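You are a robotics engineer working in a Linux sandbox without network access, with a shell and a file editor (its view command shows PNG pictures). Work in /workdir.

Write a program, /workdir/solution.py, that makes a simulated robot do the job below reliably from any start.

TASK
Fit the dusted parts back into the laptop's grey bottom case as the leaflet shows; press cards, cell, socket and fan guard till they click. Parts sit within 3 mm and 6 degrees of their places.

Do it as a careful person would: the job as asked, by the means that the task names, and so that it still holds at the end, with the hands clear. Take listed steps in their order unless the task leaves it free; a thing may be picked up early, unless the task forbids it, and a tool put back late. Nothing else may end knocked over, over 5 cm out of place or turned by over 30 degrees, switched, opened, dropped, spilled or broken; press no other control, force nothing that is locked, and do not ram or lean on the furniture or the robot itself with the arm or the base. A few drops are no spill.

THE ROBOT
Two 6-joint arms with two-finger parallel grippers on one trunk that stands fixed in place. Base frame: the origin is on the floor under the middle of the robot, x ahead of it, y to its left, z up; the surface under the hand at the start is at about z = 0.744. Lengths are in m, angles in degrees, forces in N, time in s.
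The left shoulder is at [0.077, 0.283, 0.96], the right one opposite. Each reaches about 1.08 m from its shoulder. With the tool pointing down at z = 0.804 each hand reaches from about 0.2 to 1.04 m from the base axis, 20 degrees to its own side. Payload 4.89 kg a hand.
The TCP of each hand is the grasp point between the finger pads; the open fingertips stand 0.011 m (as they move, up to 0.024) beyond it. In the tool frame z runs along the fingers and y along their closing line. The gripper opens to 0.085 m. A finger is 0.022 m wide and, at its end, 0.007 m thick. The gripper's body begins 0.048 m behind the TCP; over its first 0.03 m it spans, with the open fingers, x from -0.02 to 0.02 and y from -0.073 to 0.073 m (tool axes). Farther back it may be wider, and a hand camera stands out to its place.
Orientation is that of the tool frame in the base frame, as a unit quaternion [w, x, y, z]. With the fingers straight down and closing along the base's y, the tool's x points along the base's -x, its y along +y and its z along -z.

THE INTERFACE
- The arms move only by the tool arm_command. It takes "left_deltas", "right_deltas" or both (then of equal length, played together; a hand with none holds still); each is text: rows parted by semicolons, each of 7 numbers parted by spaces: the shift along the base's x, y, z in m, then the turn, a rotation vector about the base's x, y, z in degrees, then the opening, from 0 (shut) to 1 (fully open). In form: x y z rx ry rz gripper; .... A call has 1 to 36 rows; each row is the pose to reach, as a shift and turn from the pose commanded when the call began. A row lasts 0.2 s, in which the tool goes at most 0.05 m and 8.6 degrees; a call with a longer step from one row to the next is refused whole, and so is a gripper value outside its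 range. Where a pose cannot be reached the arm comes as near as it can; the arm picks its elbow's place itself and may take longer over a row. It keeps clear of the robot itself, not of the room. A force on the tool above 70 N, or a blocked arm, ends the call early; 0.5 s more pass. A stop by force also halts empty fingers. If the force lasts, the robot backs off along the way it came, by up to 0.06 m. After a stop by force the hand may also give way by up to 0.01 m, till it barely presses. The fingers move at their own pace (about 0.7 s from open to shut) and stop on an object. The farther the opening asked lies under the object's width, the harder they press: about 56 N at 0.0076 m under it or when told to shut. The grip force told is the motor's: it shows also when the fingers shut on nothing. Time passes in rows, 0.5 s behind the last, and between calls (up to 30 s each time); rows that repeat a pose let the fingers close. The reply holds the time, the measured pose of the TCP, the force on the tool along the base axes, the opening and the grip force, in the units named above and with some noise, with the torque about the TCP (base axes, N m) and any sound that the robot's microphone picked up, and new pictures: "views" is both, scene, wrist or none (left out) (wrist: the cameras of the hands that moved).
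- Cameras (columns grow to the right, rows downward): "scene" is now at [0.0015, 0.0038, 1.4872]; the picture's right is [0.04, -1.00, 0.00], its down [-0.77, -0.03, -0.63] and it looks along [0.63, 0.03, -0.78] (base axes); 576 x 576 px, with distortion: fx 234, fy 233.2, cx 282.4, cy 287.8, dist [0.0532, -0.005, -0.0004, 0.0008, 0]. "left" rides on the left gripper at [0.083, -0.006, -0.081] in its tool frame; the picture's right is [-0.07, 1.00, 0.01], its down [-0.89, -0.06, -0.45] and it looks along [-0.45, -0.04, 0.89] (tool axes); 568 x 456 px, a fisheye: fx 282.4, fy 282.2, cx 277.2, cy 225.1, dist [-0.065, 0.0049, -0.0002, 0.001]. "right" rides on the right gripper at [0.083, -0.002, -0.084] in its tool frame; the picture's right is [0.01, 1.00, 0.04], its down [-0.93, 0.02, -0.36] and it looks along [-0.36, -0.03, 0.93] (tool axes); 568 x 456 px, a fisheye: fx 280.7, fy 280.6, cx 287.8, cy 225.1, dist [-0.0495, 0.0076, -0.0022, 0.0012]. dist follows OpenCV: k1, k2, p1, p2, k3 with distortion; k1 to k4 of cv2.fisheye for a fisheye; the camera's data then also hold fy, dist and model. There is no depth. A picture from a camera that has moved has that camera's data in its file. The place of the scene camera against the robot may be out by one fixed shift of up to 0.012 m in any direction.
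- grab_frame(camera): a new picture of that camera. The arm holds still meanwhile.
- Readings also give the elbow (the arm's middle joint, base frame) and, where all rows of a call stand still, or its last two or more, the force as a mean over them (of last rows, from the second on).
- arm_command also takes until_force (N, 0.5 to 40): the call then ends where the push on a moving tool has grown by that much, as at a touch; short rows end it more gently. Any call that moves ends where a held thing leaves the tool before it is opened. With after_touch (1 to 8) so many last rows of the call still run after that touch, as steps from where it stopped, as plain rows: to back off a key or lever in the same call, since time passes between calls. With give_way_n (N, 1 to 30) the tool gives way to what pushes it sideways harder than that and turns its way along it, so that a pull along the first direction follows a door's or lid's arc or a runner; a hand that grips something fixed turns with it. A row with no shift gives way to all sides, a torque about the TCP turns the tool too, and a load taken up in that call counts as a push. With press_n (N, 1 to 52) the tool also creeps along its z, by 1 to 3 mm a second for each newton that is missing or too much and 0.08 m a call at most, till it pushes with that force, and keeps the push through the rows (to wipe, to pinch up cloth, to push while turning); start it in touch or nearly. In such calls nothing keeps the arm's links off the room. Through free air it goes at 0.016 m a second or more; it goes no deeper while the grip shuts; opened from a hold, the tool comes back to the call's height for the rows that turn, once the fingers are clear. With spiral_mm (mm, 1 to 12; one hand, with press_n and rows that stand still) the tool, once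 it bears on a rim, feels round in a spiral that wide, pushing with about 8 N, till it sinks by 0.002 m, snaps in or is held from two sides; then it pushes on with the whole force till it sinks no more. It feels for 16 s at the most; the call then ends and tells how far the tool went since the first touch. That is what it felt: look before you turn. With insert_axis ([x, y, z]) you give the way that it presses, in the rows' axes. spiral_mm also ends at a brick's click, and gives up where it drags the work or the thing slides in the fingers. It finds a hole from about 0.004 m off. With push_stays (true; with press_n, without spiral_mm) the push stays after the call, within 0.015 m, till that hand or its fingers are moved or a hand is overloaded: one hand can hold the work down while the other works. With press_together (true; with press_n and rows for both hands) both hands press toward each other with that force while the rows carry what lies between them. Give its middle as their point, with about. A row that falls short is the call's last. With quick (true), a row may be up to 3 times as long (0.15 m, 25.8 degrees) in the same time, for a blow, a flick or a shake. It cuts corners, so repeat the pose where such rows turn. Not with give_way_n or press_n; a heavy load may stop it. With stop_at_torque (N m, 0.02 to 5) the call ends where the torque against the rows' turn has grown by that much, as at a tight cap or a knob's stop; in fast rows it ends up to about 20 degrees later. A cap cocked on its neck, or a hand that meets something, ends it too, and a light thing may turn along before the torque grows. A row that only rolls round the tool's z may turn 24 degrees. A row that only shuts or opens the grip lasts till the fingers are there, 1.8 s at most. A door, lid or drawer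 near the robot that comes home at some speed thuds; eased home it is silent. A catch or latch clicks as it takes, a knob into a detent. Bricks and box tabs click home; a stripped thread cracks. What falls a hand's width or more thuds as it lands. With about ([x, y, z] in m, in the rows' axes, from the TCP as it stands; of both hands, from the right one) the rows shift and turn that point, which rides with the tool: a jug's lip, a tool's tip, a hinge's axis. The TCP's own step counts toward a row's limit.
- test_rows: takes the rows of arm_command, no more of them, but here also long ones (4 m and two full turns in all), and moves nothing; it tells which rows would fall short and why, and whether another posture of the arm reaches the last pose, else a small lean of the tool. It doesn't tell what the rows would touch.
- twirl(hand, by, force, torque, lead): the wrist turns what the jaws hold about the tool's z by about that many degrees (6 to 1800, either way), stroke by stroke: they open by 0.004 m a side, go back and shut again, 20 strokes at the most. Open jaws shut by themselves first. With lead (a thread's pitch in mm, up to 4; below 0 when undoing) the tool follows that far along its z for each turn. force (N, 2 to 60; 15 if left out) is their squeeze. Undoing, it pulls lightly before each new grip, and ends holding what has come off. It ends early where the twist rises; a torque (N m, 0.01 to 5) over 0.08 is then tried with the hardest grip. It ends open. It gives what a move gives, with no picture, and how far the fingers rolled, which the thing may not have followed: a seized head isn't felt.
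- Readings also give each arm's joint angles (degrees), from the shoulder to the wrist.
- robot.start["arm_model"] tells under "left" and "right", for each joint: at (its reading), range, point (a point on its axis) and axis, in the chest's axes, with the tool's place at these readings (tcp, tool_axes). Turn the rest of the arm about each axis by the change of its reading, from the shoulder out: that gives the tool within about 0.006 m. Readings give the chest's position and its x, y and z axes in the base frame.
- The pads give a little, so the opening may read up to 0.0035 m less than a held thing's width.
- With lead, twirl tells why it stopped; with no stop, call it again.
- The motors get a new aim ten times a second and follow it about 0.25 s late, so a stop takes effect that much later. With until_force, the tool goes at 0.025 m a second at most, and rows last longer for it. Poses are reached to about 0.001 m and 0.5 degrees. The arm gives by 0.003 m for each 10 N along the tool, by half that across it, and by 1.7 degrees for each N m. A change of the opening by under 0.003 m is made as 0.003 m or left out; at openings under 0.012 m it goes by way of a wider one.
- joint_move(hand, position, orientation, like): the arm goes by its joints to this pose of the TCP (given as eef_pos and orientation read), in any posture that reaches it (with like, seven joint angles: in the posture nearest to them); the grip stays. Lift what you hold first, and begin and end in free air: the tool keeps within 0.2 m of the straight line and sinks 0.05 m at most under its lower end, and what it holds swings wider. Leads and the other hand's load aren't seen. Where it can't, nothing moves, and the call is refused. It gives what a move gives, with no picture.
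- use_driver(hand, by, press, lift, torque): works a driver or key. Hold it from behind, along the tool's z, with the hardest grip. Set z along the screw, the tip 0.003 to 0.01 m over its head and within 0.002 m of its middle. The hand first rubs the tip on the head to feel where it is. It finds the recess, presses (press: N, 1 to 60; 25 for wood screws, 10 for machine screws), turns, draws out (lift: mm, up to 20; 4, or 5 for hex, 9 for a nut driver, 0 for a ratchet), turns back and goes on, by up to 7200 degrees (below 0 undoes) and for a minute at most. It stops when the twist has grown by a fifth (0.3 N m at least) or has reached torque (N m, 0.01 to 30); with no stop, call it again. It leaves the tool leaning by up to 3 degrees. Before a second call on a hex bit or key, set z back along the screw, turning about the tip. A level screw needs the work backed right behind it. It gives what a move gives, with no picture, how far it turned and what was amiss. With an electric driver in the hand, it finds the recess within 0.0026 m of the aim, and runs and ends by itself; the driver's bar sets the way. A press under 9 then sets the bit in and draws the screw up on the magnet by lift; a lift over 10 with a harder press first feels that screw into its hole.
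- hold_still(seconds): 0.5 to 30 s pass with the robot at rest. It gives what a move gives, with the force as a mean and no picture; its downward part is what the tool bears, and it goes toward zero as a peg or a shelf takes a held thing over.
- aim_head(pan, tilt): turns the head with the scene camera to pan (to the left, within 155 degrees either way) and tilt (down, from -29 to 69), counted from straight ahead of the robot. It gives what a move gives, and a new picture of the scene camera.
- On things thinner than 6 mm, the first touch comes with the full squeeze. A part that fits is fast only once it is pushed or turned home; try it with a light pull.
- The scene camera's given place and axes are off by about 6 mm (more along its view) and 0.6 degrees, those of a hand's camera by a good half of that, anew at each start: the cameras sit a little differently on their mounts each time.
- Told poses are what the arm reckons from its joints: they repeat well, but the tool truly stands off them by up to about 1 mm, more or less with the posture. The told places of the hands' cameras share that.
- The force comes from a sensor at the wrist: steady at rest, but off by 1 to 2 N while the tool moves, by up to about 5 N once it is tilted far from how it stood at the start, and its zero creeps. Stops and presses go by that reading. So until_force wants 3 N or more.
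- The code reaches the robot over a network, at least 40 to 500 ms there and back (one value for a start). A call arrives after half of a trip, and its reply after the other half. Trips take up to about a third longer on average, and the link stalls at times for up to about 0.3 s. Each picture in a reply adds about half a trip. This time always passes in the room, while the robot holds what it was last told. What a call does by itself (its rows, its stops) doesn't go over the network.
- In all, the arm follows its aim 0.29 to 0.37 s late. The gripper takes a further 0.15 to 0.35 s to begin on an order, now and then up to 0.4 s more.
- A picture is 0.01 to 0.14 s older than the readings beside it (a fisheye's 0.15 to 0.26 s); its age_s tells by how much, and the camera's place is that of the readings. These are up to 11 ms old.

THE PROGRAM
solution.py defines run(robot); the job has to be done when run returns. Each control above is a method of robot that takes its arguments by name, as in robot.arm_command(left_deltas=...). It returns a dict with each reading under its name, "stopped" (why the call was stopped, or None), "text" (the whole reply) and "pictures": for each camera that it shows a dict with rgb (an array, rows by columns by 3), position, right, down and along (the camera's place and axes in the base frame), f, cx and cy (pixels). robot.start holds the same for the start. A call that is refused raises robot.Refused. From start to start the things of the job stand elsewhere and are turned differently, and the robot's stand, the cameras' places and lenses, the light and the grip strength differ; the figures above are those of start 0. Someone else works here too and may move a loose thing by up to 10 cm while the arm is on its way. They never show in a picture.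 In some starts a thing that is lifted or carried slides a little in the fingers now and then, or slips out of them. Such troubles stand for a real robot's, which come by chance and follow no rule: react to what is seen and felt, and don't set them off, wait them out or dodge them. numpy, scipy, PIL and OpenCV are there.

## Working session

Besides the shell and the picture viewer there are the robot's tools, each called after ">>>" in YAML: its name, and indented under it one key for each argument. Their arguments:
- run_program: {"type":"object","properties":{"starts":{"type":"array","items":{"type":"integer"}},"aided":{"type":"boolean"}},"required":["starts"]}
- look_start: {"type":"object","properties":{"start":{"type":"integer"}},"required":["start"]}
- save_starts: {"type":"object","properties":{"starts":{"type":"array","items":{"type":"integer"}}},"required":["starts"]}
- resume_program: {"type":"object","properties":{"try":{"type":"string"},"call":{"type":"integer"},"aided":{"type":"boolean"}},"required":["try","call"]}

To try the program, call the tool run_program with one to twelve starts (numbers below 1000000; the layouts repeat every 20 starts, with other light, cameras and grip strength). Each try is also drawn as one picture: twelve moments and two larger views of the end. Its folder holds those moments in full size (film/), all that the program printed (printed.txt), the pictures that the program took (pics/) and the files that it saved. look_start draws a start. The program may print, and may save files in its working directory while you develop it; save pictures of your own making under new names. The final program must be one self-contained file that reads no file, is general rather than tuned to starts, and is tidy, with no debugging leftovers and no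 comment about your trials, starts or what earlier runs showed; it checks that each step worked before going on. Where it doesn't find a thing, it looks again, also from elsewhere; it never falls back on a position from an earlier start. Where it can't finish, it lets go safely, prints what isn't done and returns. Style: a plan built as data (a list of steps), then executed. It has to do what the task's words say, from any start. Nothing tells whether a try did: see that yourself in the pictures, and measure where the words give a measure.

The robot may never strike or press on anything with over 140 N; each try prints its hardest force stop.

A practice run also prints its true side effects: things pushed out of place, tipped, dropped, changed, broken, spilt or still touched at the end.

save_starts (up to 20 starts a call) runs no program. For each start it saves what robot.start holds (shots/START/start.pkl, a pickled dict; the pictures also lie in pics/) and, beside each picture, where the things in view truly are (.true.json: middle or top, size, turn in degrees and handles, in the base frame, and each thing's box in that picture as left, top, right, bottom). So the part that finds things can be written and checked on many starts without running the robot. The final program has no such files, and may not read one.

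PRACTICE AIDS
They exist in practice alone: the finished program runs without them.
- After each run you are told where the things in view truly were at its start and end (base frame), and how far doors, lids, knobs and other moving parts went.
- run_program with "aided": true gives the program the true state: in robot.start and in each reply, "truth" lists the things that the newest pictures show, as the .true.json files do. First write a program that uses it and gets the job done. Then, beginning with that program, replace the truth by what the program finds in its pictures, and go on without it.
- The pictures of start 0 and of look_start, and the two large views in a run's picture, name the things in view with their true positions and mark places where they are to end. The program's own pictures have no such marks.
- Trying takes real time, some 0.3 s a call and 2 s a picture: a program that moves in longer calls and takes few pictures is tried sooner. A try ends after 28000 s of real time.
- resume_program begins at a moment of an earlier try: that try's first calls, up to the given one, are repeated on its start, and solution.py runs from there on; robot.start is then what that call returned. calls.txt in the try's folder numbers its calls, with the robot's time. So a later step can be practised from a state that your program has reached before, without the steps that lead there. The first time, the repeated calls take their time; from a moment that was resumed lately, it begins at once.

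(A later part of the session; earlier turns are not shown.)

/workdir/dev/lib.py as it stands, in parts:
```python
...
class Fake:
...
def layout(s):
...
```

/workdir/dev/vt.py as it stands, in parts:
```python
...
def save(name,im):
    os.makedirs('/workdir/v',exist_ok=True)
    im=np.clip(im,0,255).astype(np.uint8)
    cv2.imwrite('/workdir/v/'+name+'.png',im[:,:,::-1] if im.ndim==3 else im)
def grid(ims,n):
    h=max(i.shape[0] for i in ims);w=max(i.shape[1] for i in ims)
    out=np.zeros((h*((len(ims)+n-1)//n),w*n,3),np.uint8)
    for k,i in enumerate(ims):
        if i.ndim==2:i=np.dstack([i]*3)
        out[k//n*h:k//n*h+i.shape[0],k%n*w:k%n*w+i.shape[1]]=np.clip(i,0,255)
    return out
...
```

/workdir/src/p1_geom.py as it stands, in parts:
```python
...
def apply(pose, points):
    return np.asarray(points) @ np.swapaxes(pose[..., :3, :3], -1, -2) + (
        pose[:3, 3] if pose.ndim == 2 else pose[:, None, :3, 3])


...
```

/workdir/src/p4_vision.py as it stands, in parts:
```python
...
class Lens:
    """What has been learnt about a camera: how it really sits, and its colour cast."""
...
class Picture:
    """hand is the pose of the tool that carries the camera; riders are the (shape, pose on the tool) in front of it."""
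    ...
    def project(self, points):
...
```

View /workdir/runs/017_start1/film.png

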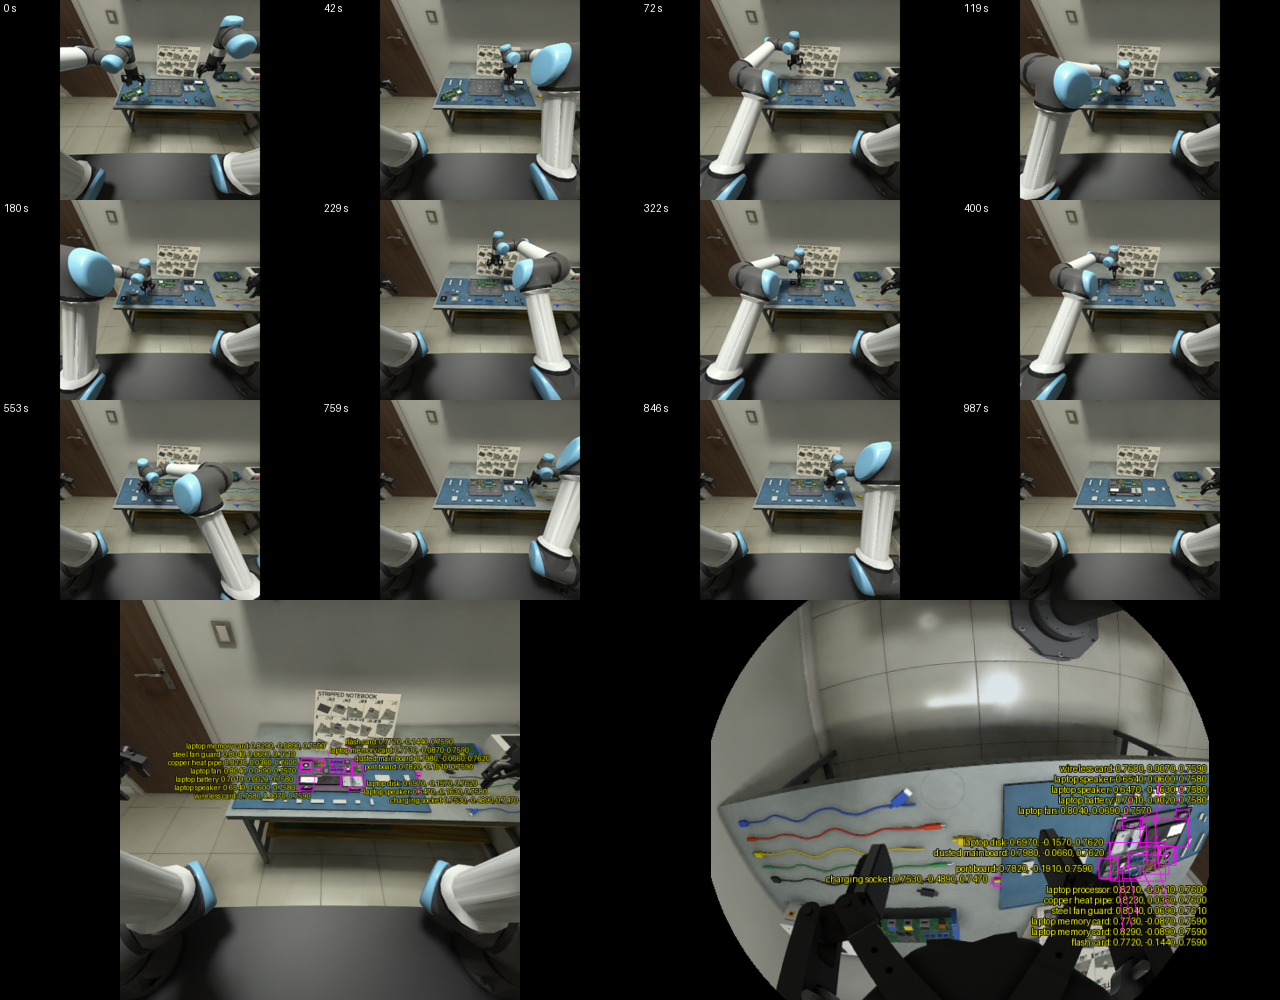

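```bash
cd /workdir/dev; cat show.py full.py lib.py; python full.py 017_start1 144 146 147 151
```

```text
from lib import *
# show.py RUN who:part[:k] ...
d=glob.glob('/workdir/runs/%s*'%sys.argv[1])[0];P=load_run(sys.argv[1]);F=[]
with open(d+'/fits.pkl','rb') as f:
    while True:
        try:F.append(pickle.load(f))
        except Exception:break
shapes={s.name:s for s in list(globals().values()) if isinstance(s,Shape)}
ims=[];N=int(os.environ.get('N',380));pad=float(os.environ.get('PAD',1.6))
for a in sys.argv[2:]:
    n,*w=a.split(':');n=int(n);p=P[n]
    c=[(f[3],f[1],T) for f in F for k,T in f[2] if k==n and (not w or w[0] in f[0] or w[0] in f[1])]
    if w and w[0]=='raw' or not c: ims.append(cv2.resize(gam(p.rgb),(N,N*456//568)));continue
    _,name,T=max(c,key=lambda e:e[0]-shapes[e[1]].radius/100)
    im=overlay(p,shapes[name],p.pose@T,N,pad if shapes[name].radius<80 else 1.05,draw=len(w)<2);cv2.putText(im,a,(4,14),0,.5,(255,255,0));ims.append(im)
save('a',grid(ims,int(os.environ.get('C',4))))
from lib import *
# full.py RUN n n ... : whole pictures with every fit drawn
d=glob.glob('/workdir/runs/%s*'%sys.argv[1])[0];P=load_run(sys.argv[1]);F=[]
with open(d+'/fits.pkl','rb') as f:
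    while True:
        try:F.append(pickle.load(f))
        except Exception:break
shapes={s.name:s for s in list(globals().values()) if isinstance(s,Shape)}
ims=[];Z=float(os.environ.get('Z',1.5))
for a in sys.argv[2:]:
    p=P[int(a)];im=cv2.resize(gam(p.rgb),None,fx=Z,fy=Z,interpolation=cv2.INTER_CUBIC)
    for f in F:
        for k,T in f[2]:
            if k!=p.n or os.environ.get('RAW'):continue
            sh=shapes[f[1]];T=p.pose@T;am=np.flatnonzero(p.shows(apply(T,sh.edge_points)))
            if not len(am):continue
            am=sh.edges_seen(apply(inv(T),p.eye),am)[0]
            for q in p.project(apply(T,sh.edge_points[am])): im[tuple(np.int32(np.round((q[::-1]+.5)*Z-.5)))]=(255,0,255)
    cv2.putText(im,a,(int(40*Z),int(Z*90)),0,.5,(255,255,0));ims.append(im[int(70*Z):,int(30*Z):-int(30*Z)])
save('a',grid(ims,int(os.environ.get('C',2))))
import glob,pickle,json,os,time,sys
for _f in sorted(glob.glob('/workdir/src/p*.py')): exec(compile(open(_f).read(),_f,'exec'))
from vt import save,grid,gam
np.set_printoptions(precision=2,suppress=True,linewidth=200)
def cal4():
    out=[];L={s:Lens() for s in('left','right')}
    for k,p in enumerate(pickle.load(open('/workdir/dev/cal4.pkl','rb'))):
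        T=np.eye(4);T[:3,:3]=p['R'];T[:3,3]=p['p']*1000
        q=Picture(p,L[p['side']],[(gripper_shape(85),T)]);q.side=p['side'];q.k=k;q.tool=T;out.append(q)
    return out
def overlay(pic,shape,pose,n=420,pad=1.15,centre=None,rad=None,draw=True):
    c=apply(pose,[0,0,shape.height/2] if centre is None else centre);d=unit(c-pic.eye);u=unit(np.cross(pic.pose[:3,1],d));v=np.cross(d,u);r=(rad or shape.radius)*pad
    t=np.linspace(-r,r,n);X=c+t[None,:,None]*u+t[:,None,None]*v
    uv=np.float32(pic.project(X));im=gam(cv2.remap(pic.rgb,uv[...,0],uv[...,1],cv2.INTER_CUBIC))
    among=np.flatnonzero(pic.shows(apply(pose,shape.edge_points)))
    if len(among) and draw:
        among,_,ch=shape.edges_seen(apply(inv(pose),pic.eye),among)
        def pr(P):
            q=apply(pose,P)-pic.eye;q=q/(q@d)[:,None]*norm(c-pic.eye)+pic.eye-c
            return np.int32((np.c_[q@u,q@v]+r)/(2*r)*(n-1)*16)
        for a,b,s in zip(pr(shape.edge_points[among]-shape.edge_ways[among]*.3),pr(shape.edge_points[among]+shape.edge_ways[among]*.3),norm(ch)>55):
            cv2.line(im,tuple(a),tuple(b),(255,0,255) if s else (255,0,0),1,cv2.LINE_AA,4)
    return im
def near(P,pose,shape,d=170,n=99):
    c=apply(pose,[0,0,shape.height])
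    return sorted([p for p in P if norm(p.eye-c)<d and p.shows(apply(pose,shape.edge_points)).mean()>(0.6 if shape.radius<50 else 0.15)],key=lambda p:norm(p.eye-c))[:n]
def dims(shape,pose,pics,reach=3,maxd=180,only=None):
    "per solid: outward shift of each side, z of top and bottom"
    rows=[]
    for p in pics:
        pl,st,an,am=edge_candidates(p,shape,pose,reach,())
        k=norm(apply(pose,shape.edge_points[am])-p.eye)<maxd
        rows.append((pl[k],st[k],an[k],am[k]))
    pl,st,an,am=[np.concatenate(c) for c in zip(*rows)]
    for n,s in enumerate(shape.solids):
        k=shape.edge_solid[am]==n
        if k.sum()<5 or (only and n not in only): continue
        w=shape.edge_ways[am[k]];o=np.c_[w[:,1],-w[:,0]];A=an[k];top=abs(shape.edge_points[am[k],2]-s.top)<1e-6
        out=(A[:,:2]*o).sum(1);isx=abs(o[:,0])>.7
        J=np.c_[A[:,0],A[:,1],out*isx/2,out*~isx/2,A[:,2]*~top,A[:,2]*top];x=np.zeros(6)
        for sp in np.geomspace(reach/2,.5,12):
            b=st[k]*np.exp(-.5*((pl[k]-(J@x)[:,None])/sp)**2);b0=b.max(1);b/=b.sum(1,keepdims=True)+.4
            x=np.linalg.solve((J.T*b.sum(1))@J+np.eye(6)*.3,J.T@(b*pl[k]).sum(1))
        c=s.outline.mean(0);sz=np.ptp(s.outline,axis=0) if len(s.outline)<5 else np.full(2,2*norm((s.outline[0]+s.outline[1])/2-c))
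        print('  %2d %-6s %s c %7.2f %7.2f  size %6.2f %6.2f  z %5.2f %5.2f | d'%(n,s.colour,'box ' if len(s.outline)<5 else 'disc',*(np.r_[c,sz,s.bottom,s.top]+x)),x,'n',k.sum(),'ag %.2f/%.2f'%(b0[top].mean(),b0[~top].mean() if (~top).any() else 0))
S4=dict(MAINBOARD=(855,288,766,135),PROCESSOR=(607,157,762,91),PIPE=(711,331,754,-88),FAN=(674,400,754,-163),BATTERY=(886,-295,754,88),DISK=(773,-268,758,96),SPEAKER=(668,-192,754,91),PORTS=(781,-358,762,100),GUARD=(625,292,761,-81),MEMORY=(611,77,762,101),WIRELESS=(620,-102,762,-107),FLASH=(619,-165,762,90),CELL=(610,215,762,0),SOCKET=(634,-248,754,134),CASE=(788.1,21.9,759,-88.3))
def load_run(name,own=False):
    d=glob.glob('/workdir/runs/%s*'%name)[0];out=[];L={}
    with open(d+'/pics.pkl','rb') as f:
        while True:
            try: r=pickle.load(f)
            except Exception: break
            p=Picture.__new__(Picture);p.__dict__.update(r);p.rgb=cv2.imdecode(r['png'],1);p.png=None;p.fisheye=True;p.n=len(out)
            p.lens=L.setdefault(p.side,Lens());p.lens.mount=r['mount'];p.lens.gain=r['gain'];p.hand=p.tool;p.riders=[(gripper_shape(p.width),np.eye(4))];out.append(p)
    return out
def mosaic(Q,pose,z,x0,x1,y0,y1,res=0.2,sig=35,gain=200):
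    from mv import ticks
    xs=np.arange(x0,x1-1e-6,res)+res/2;ys=(np.arange(y0,y1-1e-6,res)+res/2)[::-1]
    X=apply(pose,np.dstack(np.broadcast_arrays(xs,ys[:,None],z)).reshape(-1,3)).reshape(len(ys),len(xs),3)
    acc=0;W=0
    for p in Q:
        c=X[5::10,5::10];m=cv2.resize(np.float32(p.shows(c.reshape(-1,3)).reshape(c.shape[:2])),X.shape[1::-1])>.99
        if not m.any(): continue
        w=m*np.exp(-(norm(X[...,:2]-p.eye[:2])/sig)**2)+1e-30
        im=np.log(np.float32(sample(p.rgb,p.project(X)))+10);im-=cv2.resize(cv2.GaussianBlur(cv2.resize(im.mean(2),None,fx=.1,fy=.1),(0,0),1/res),X.shape[1::-1])[...,None]
        acc=acc+im*w[...,None];W=W+w
    return ticks(np.clip(128+gain*acc/W[...,None],0,255).astype(np.uint8),res,((x0+x1)/2,(y0+y1)/2),step=10 if res>.15 else 5)
TN={'dusted mainboard':'MAINBOARD','laptop processor':'PROCESSOR','copper heat pipe':'PIPE','laptop fan':'FAN','laptop battery':'BATTERY','laptop disk':'DISK','laptop speaker':'SPEAKER','port board':'PORTS','steel fan guard':'GUARD','laptop memory card':'MEMORY','wireless card':'WIRELESS','flash card':'FLASH','clock cell':'CELL','charging socket':'SOCKET'}
class Fake:
    def __init__(s,k): s.start=pickle.load(open(f'/workdir/shots/{k}/start.pkl','rb'))
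    def grab_frame(s,camera): return s.start
def layout(s):
    seen={}
    for c in ['scene','left','right']:
        for t in json.load(open(f'/workdir/shots/{s}/pics/000_{c}.true.json'))['things']: seen[t['name'],tuple(t['centre'])]=t
    T=list(seen.values());by={t['name']:t for t in T}
    rel={'laptop processor':(-0.137,-0.131),'flash card':(0.185,-0.127),'wireless card':(0.122,-0.132)}
    A=np.array([complex(*v) for v in rel.values()]);B=np.array([complex(*by[k]['centre'][:2]) for k in rel])
    r=np.sum((B-B.mean())*np.conj(A-A.mean()));r/=abs(r);c=B.mean()+r*(complex(0.004,0.042)-A.mean())
    return frame(c.real*1000,c.imag*1000,by['flash card']['foot_top_z'][0]*1000-3.5,np.degrees(np.angle(r))),[(globals()[TN[t['name']]],frame(*np.array(t['centre'])*1000,t['yaw'])@frame(z=-t['size'][2]*500),t['tilt']) for t in T if t['name'] in TN]
def load_fits(name):
    F=[]
    with open(glob.glob('/workdir/runs/%s*'%name)[0]+'/fits.pkl','rb') as f:
        while True:
            try:F.append(pickle.load(f))
            except Exception:return F
SHAPES={s.name:s for s in list(globals().values()) if isinstance(s,Shape)}
```

View /workdir/v/a.png

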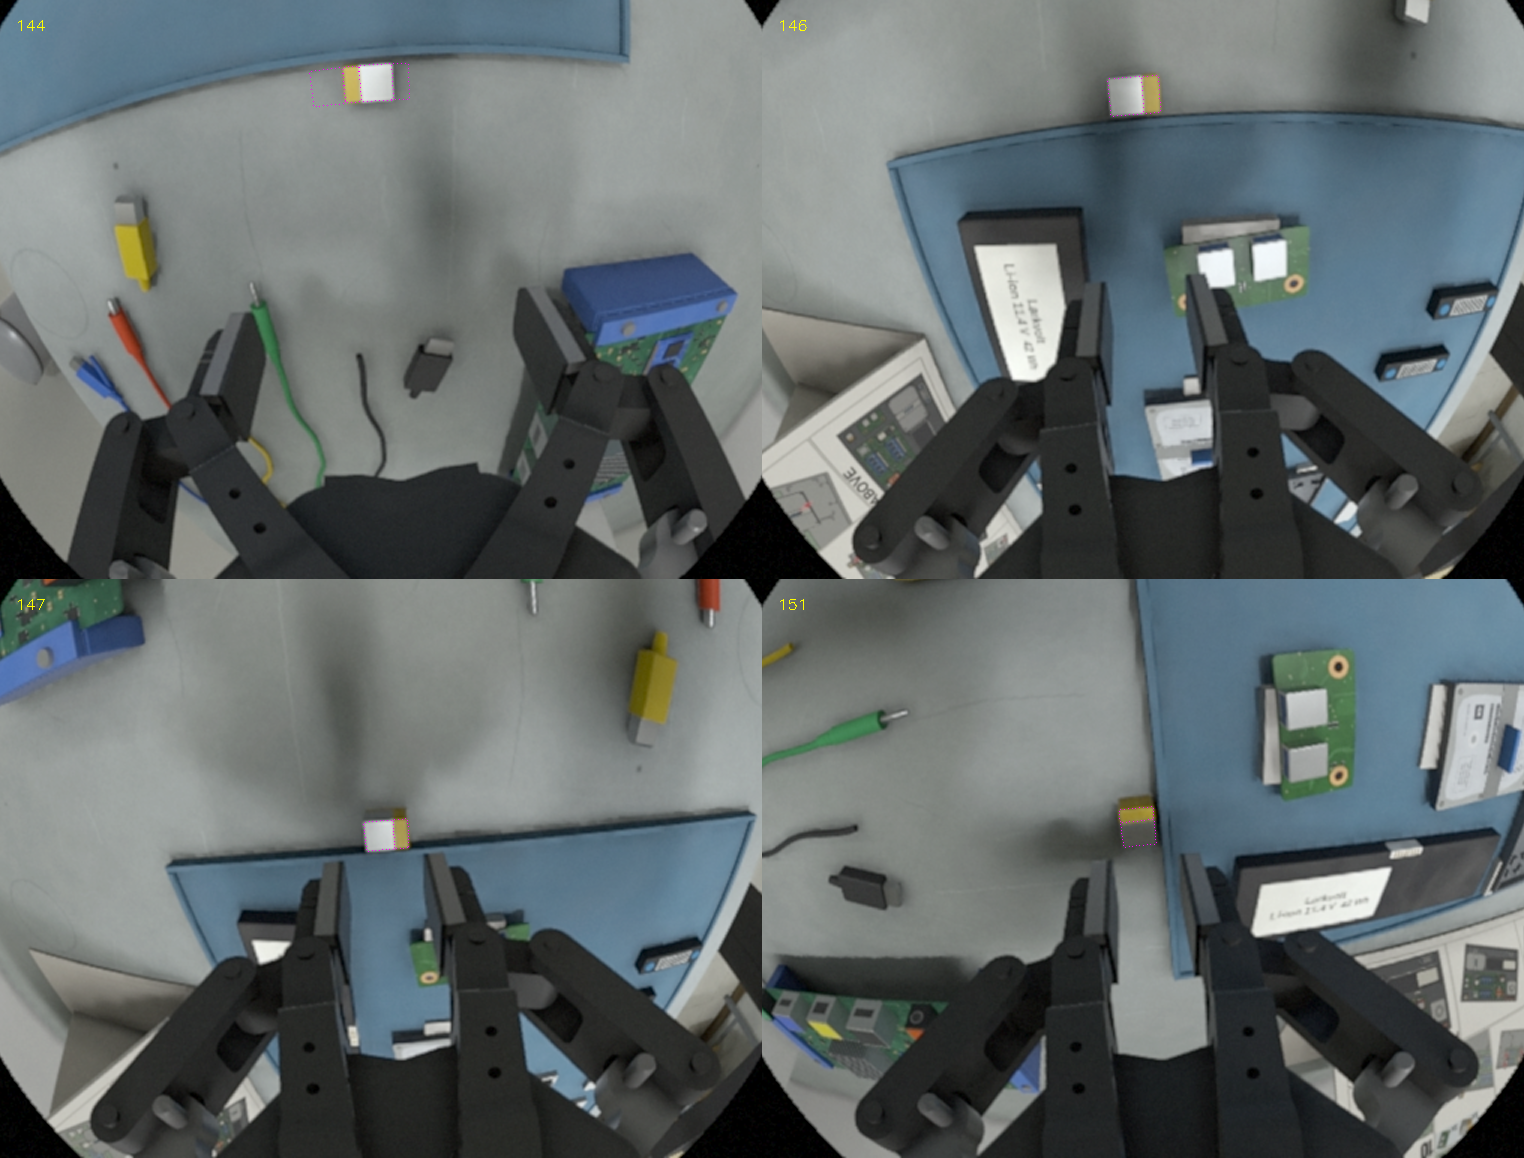

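```bash
cd /workdir/dev; N=380 PAD=1.9 python show.py 017_start5 67:in_hand 83:in_hand 231:in_hand 237:in_hand 399:in_hand 492:in_hand 504:in_hand 546:in_hand 149:in_hand 239:misfit 241:misfit 512:misfit; grep -n "grip\|opening" ../runs/017_start5/log.txt | awk '{print $0}' | grep -o "w [0-9.]* g [0-9]*" | tr '\n' ';' | head -c 1500
```

```text
w 26.0 g 58;w 30.0 g 0;w 26.0 g 56;w 30.0 g 0;w 34.8 g 56;w 38.8 g 0;w 54.0 g 55;w 57.6 g 0;w 58.0 g 56;w 61.6 g 0;w 85.2 g 0;w 58.0 g 57;w 62.0 g 0;w 62.0 g 58;w 66.0 g 1;w 62.0 g 57;w 66.0 g 0;w 74.0 g 0;w 14.0 g 56;w 17.6 g 0;w 14.0 g 63;w 17.6 g 0;w 14.0 g 56;w 17.6 g 0;w 67.6 g 49;w 72.4 g 0;w 30.0 g 56;w 34.4 g 0;w 19.6 g 52;w 23.2 g 0;w 4.0 g 0;w 24.4 g 95;w 28.0 g 0;w 31.6 g 0;w 32.0 g 0;w 17.6 g 34;w 16.8 g 0;w 24.0 g 90;w 28.0 g 0;w 22.0 g 56;w 25.6 g 0;w 30.0 g 56;w 33.6 g 0;w 18.0 g 55;w 15.2 g 0;w 18.0 g 56;w 21.6 g 0;w 85.2 g 0;w 85.2 g 0;w 85.2 g 0;w 85.2 g 0;w 85.2 g 0;w 36.0 g 55;w 39.6 g 0;w 4.0 g 91;w 8.0 g 0;w 4.0 g 91;w 8.0 g 0;w 54.0 g 56;w 58.4 g 0;w 85.2 g 0;w 54.0 g 56;w 58.4 g 0;w 85.2 g 0;w 54.4 g 56;w 58.4 g 0;w 85.2 g 0;w 54.0 g 56;w 51.6 g 0;w 54.0 g 56;w 48.0 g 0;w 54.0 g 56;w 58.4 g 0;w 85.2 g 0;w 56.0 g 54;w 52.8 g 0;w 56.0 g 55;w 60.8 g 0;w 85.2 g 0;w 49.6 g 2;w 53.6 g 0;w 68.4 g 0;w 28.0 g 0;w 68.4 g 0;w 56.0 g 55;w 60.8 g 0;
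```

View /workdir/v/a.png

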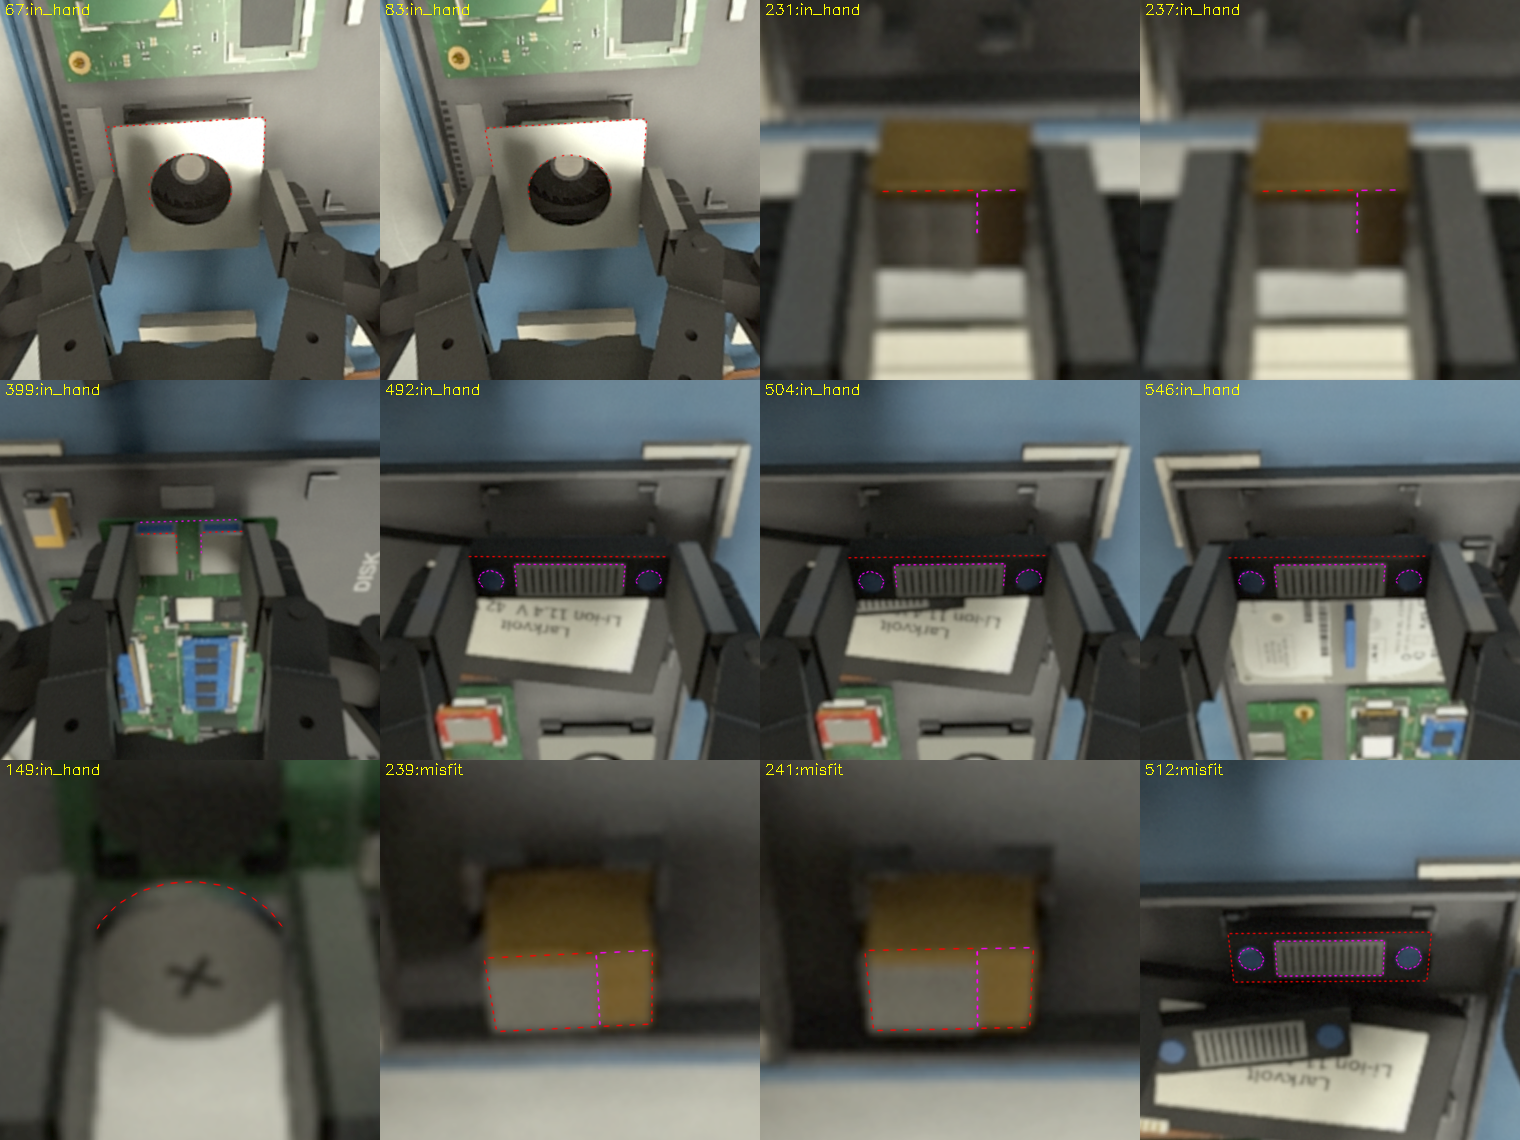

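```bash
cd /workdir/dev; N=380 PAD=1.5 python show.py 017_start1 78:measure 81:pick 90:measure 93:pick 94:measure 97:pick 145:measure:n 147:pick:n 151:pick:n 89:misfit 103:misfit 199:misfit; awk '/STATE 4 /,/STATE 5 /' ../runs/017_start1/log.txt | cut -c1-190 | head -22
```

```text
 STATE 4 call 241
  measure memory card pics [90, 91] at [573.4 -84.2 755.2] yaw 85.6 tilt 0.1 e 0.70 c 0.88
  measure memory card pics [90, 91] at [569.8 -84.  755.3] yaw -94.6 tilt 2.8 e 0.41 c 0.35
  measure memory card pics [90, 91] at [572.2 -99.3 755.4] yaw 85.5 tilt 1.9 e 0.48 c 0.71
 CHOOSE l w30 lean 4 flip 0 slide 0 cant 0
  fit pick memory card pics [92, 93] moved -0.22 -0.04 0.23 0.03 0.55 -0.06 score 0.72 n 402
   mv t419 l {} z 790.0 err -0.18 0.54 -1.10 | 0.03 0.24 -0.37 F [-0.9  0.   1.2] w 38.4 g 0  
   mv t422 l {'until_force': 4} z 778.4 err 0.13 0.11 1.30 | -0.07 -0.18 0.02 F [-1.1 -0.1  0.6] w 38.4 g 0  
   mv t423 l {'opening': 23} z 782.0 err 0.40 -0.30 3.60 | -0.00 -0.00 0.16 F [-0.1  0.3  2. ] w 23.5 g 0 stopped in row 1 (left hand): the force on the tool passed its limit at 71 N (the re
 TROUBLE pick the fingers missed it
   mv t424 l {'opening': 27.5} z 782.1 err 0.00 0.00 0.10 | 0.00 0.00 0.00 F [-1.2  0.1  0.3] w 27.5 g 0  {'stops so far': '1, the hardest at 71 N'}
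   mv t426 l {} z 799.9 err -0.30 0.20 -0.20 | 0.00 0.00 0.00 F [-0.6 -0.1 -0.2] w 27.5 g 0  {'stops so far': '1, the hardest at 71 N'}
  measure memory card pics [94, 95] at [581.7 -85.  755.5] yaw 96.6 tilt 0.8 e 0.79 c 0.93
  measure memory card pics [94, 95] at [578.5 -85.4 755.4] yaw -83.2 tilt 5.1 e 0.50 c 0.61
  measure memory card pics [94, 95] at [ 583.4 -100.1  755.7] yaw 96.5 tilt 1.7 e 0.53 c 0.71
 CHOOSE r w68 lean 0 flip 0 slide 0 cant 0
  fit pick memory card pics [96, 97] moved 0.10 -0.75 0.15 -0.30 -0.30 0.08 score 0.72 n 434
   mv t444 r {} z 784.4 err -0.53 -0.08 0.16 | -0.23 -0.32 -0.03 F [ 0.3 -0.2  0.5] w 76.5 g 0  {'stops so far': '1, the hardest at 71 N'}
   mv t445 r {'until_force': 4} z 769.0 err 0.51 0.09 -0.64 | 0.20 0.16 -0.15 F [0.3 0.  0.6] w 76.5 g 0  {'stops so far': '1, the hardest at 71 N'}
   mv t448 r {'opening': 61} z 769.6 err 0.30 -1.00 0.60 | -0.11 -0.01 0.00 F [-0.5 -3.   3. ] w 67.7 g 58  {'stops so far': '1, the hardest at 71 N'}
   mv t449 r {} z 784.1 err -0.50 1.10 -0.50 | 0.00 0.00 0.00 F [ 0.1 -0.1  0.2] w 67.7 g 58  {'stops so far': '1, the hardest at 71 N'}
  fit in_hand memory card pics [98, 99] moved -0.04 -0.95 0.16 -4.37 0.00 0.13 score 0.41 n 216
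```

View /workdir/v/a.png

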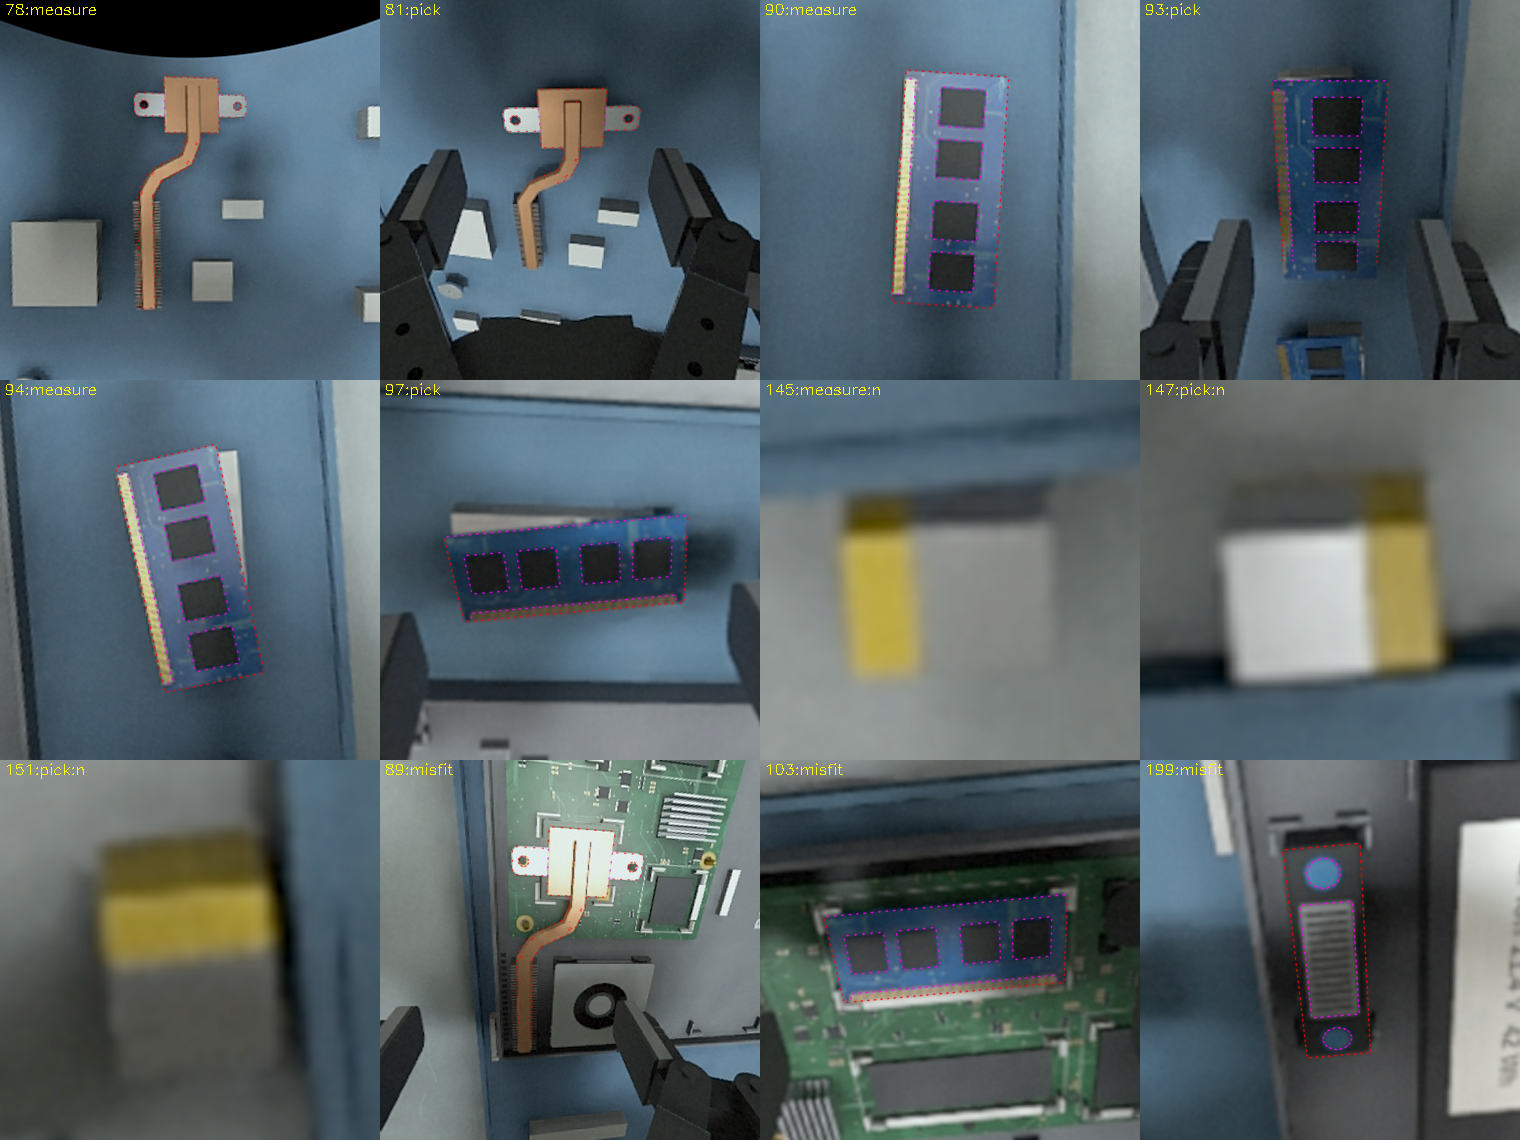

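```bash
cd /workdir/dev; cat > t11.py <<'E'
from lib import *
ims=[]
for s in range(20):
    st=Fake(s).start;p=Picture(st['pictures']['scene'],Lens());case,_=layout(s)
    u=np.linspace(-260,260,360);h=np.linspace(330,0,230)
    U,H=np.meshgrid(u,h);X=apply(case,np.dstack([U,150+0.55*H*0.87,H*0.87]).reshape(-1,3)).reshape(*U.shape,3)
    uv=np.float32(p.project(X));im=cv2.remap(p.rgb,uv[...,0],uv[...,1],cv2.INTER_CUBIC);im=np.uint8(np.clip(im*230./np.percentile(im,97),0,255));cv2.putText(im,str(s),(4,14),0,.5,(255,0,0));ims.append(im)
save('a',grid(ims,4))
E
python t11.py; awk '/STATE 6 /,/STATE 7 /' ../runs/017_start5/log.txt | cut -c1-170 | sed -n 5,24p; grep -n "" ../runs/017_start5/calls.txt | sed -n 1,3p | cut -c1-300
```

```text
 CHOOSE r w20 lean -8 flip 180 slide 0 cant 0
  fit pick cell pics [146, 147] moved 0.08 0.04 -0.23 0.18 -1.03 0.12 score 0.87 n 92
   mv t813 r {} z 795.0 err 0.13 0.33 0.18 | 0.08 -0.03 0.33 F [-0.3  1.5 -0.3] w 27.6 g 0  
   mv t814 r {'until_force': 4} z 780.7 err -0.23 -0.02 -0.12 | 0.18 -0.15 -0.23 F [0.  1.7 0. ] w 27.6 g 0  
   mv t816 r {'opening': 13} z 780.8 err 0.00 0.00 0.10 | 0.00 0.00 0.00 F [0.1 1.8 0.5] w 19.6 g 52  
   mv t818 r {} z 795.5 err -0.10 0.10 -0.30 | 0.00 0.00 0.00 F [-0.3  1.7 -0.6] w 19.6 g 52  
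  fit in_hand cell pics [148, 149] moved 0.03 -1.50 -0.02 0.63 0.06 -0.02 score 0.52 n 34
  fit seat mainboard pics [148, 149] moved -0.40 0.09 0.01 0.00 -0.00 -0.00 score 0.50 n 579
   mv t826 r {} z 792.4 err 0.44 -0.31 -0.34 | 0.02 0.12 0.34 F [-0.4  1.7 -0.1] w 19.6 g 52  
   mv t828 r {'until_force': 4} z 786.1 err 0.44 0.89 6.36 | 0.16 0.24 -0.11 F [-0.6  1.5  1.3] w 19.6 g 52 STOP 
   mv t830 r {'opening': 23.6} z 786.2 err -0.40 -0.70 0.10 | -0.11 -0.00 -0.01 F [-0.7  1.5  0. ] w 23.2 g 0  
   mv t832 r {} z 803.7 err 0.20 -0.10 -0.50 | 0.00 0.00 0.00 F [-0.2  2.1 -0.7] w 23.2 g 0  
  fit seat mainboard pics [150, 151] moved -0.00 -0.17 0.01 0.00 -0.00 -0.13 score 0.52 n 528
  fit misfit cell pics [150, 151] moved -0.86 1.53 1.90 3.85 0.29 -0.31 score 0.77 n 81
 MISFIT 1.76 0.00 2.62
 TROUBLE finish the arm didn't get there
   mv t840 r {'opening': 4.0} z 811.9 err 0.00 0.00 0.00 | 0.00 0.00 0.00 F [-0.5  1.4 -0.4] w 4.0 g 0  
   mv t842 r {} z 829.0 err -1.20 -0.60 -0.90 | 0.00 0.00 0.00 F [-0.6  1.7 -0.8] w 4.0 g 0  
  measure cell pics [152, 153] at [ 969.8 -139.4  760.5] yaw -77.0 tilt 3.4 e 0.84 c 0.97
  measure cell pics [152, 153] at [ 965.7 -142.8  753.9] yaw -141.8 tilt 12.2 e 0.28 c 0.82
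1:1 0.1 s grab_frame
2:2 0.2 s grab_frame
3:3 3.7 s arm_command
```

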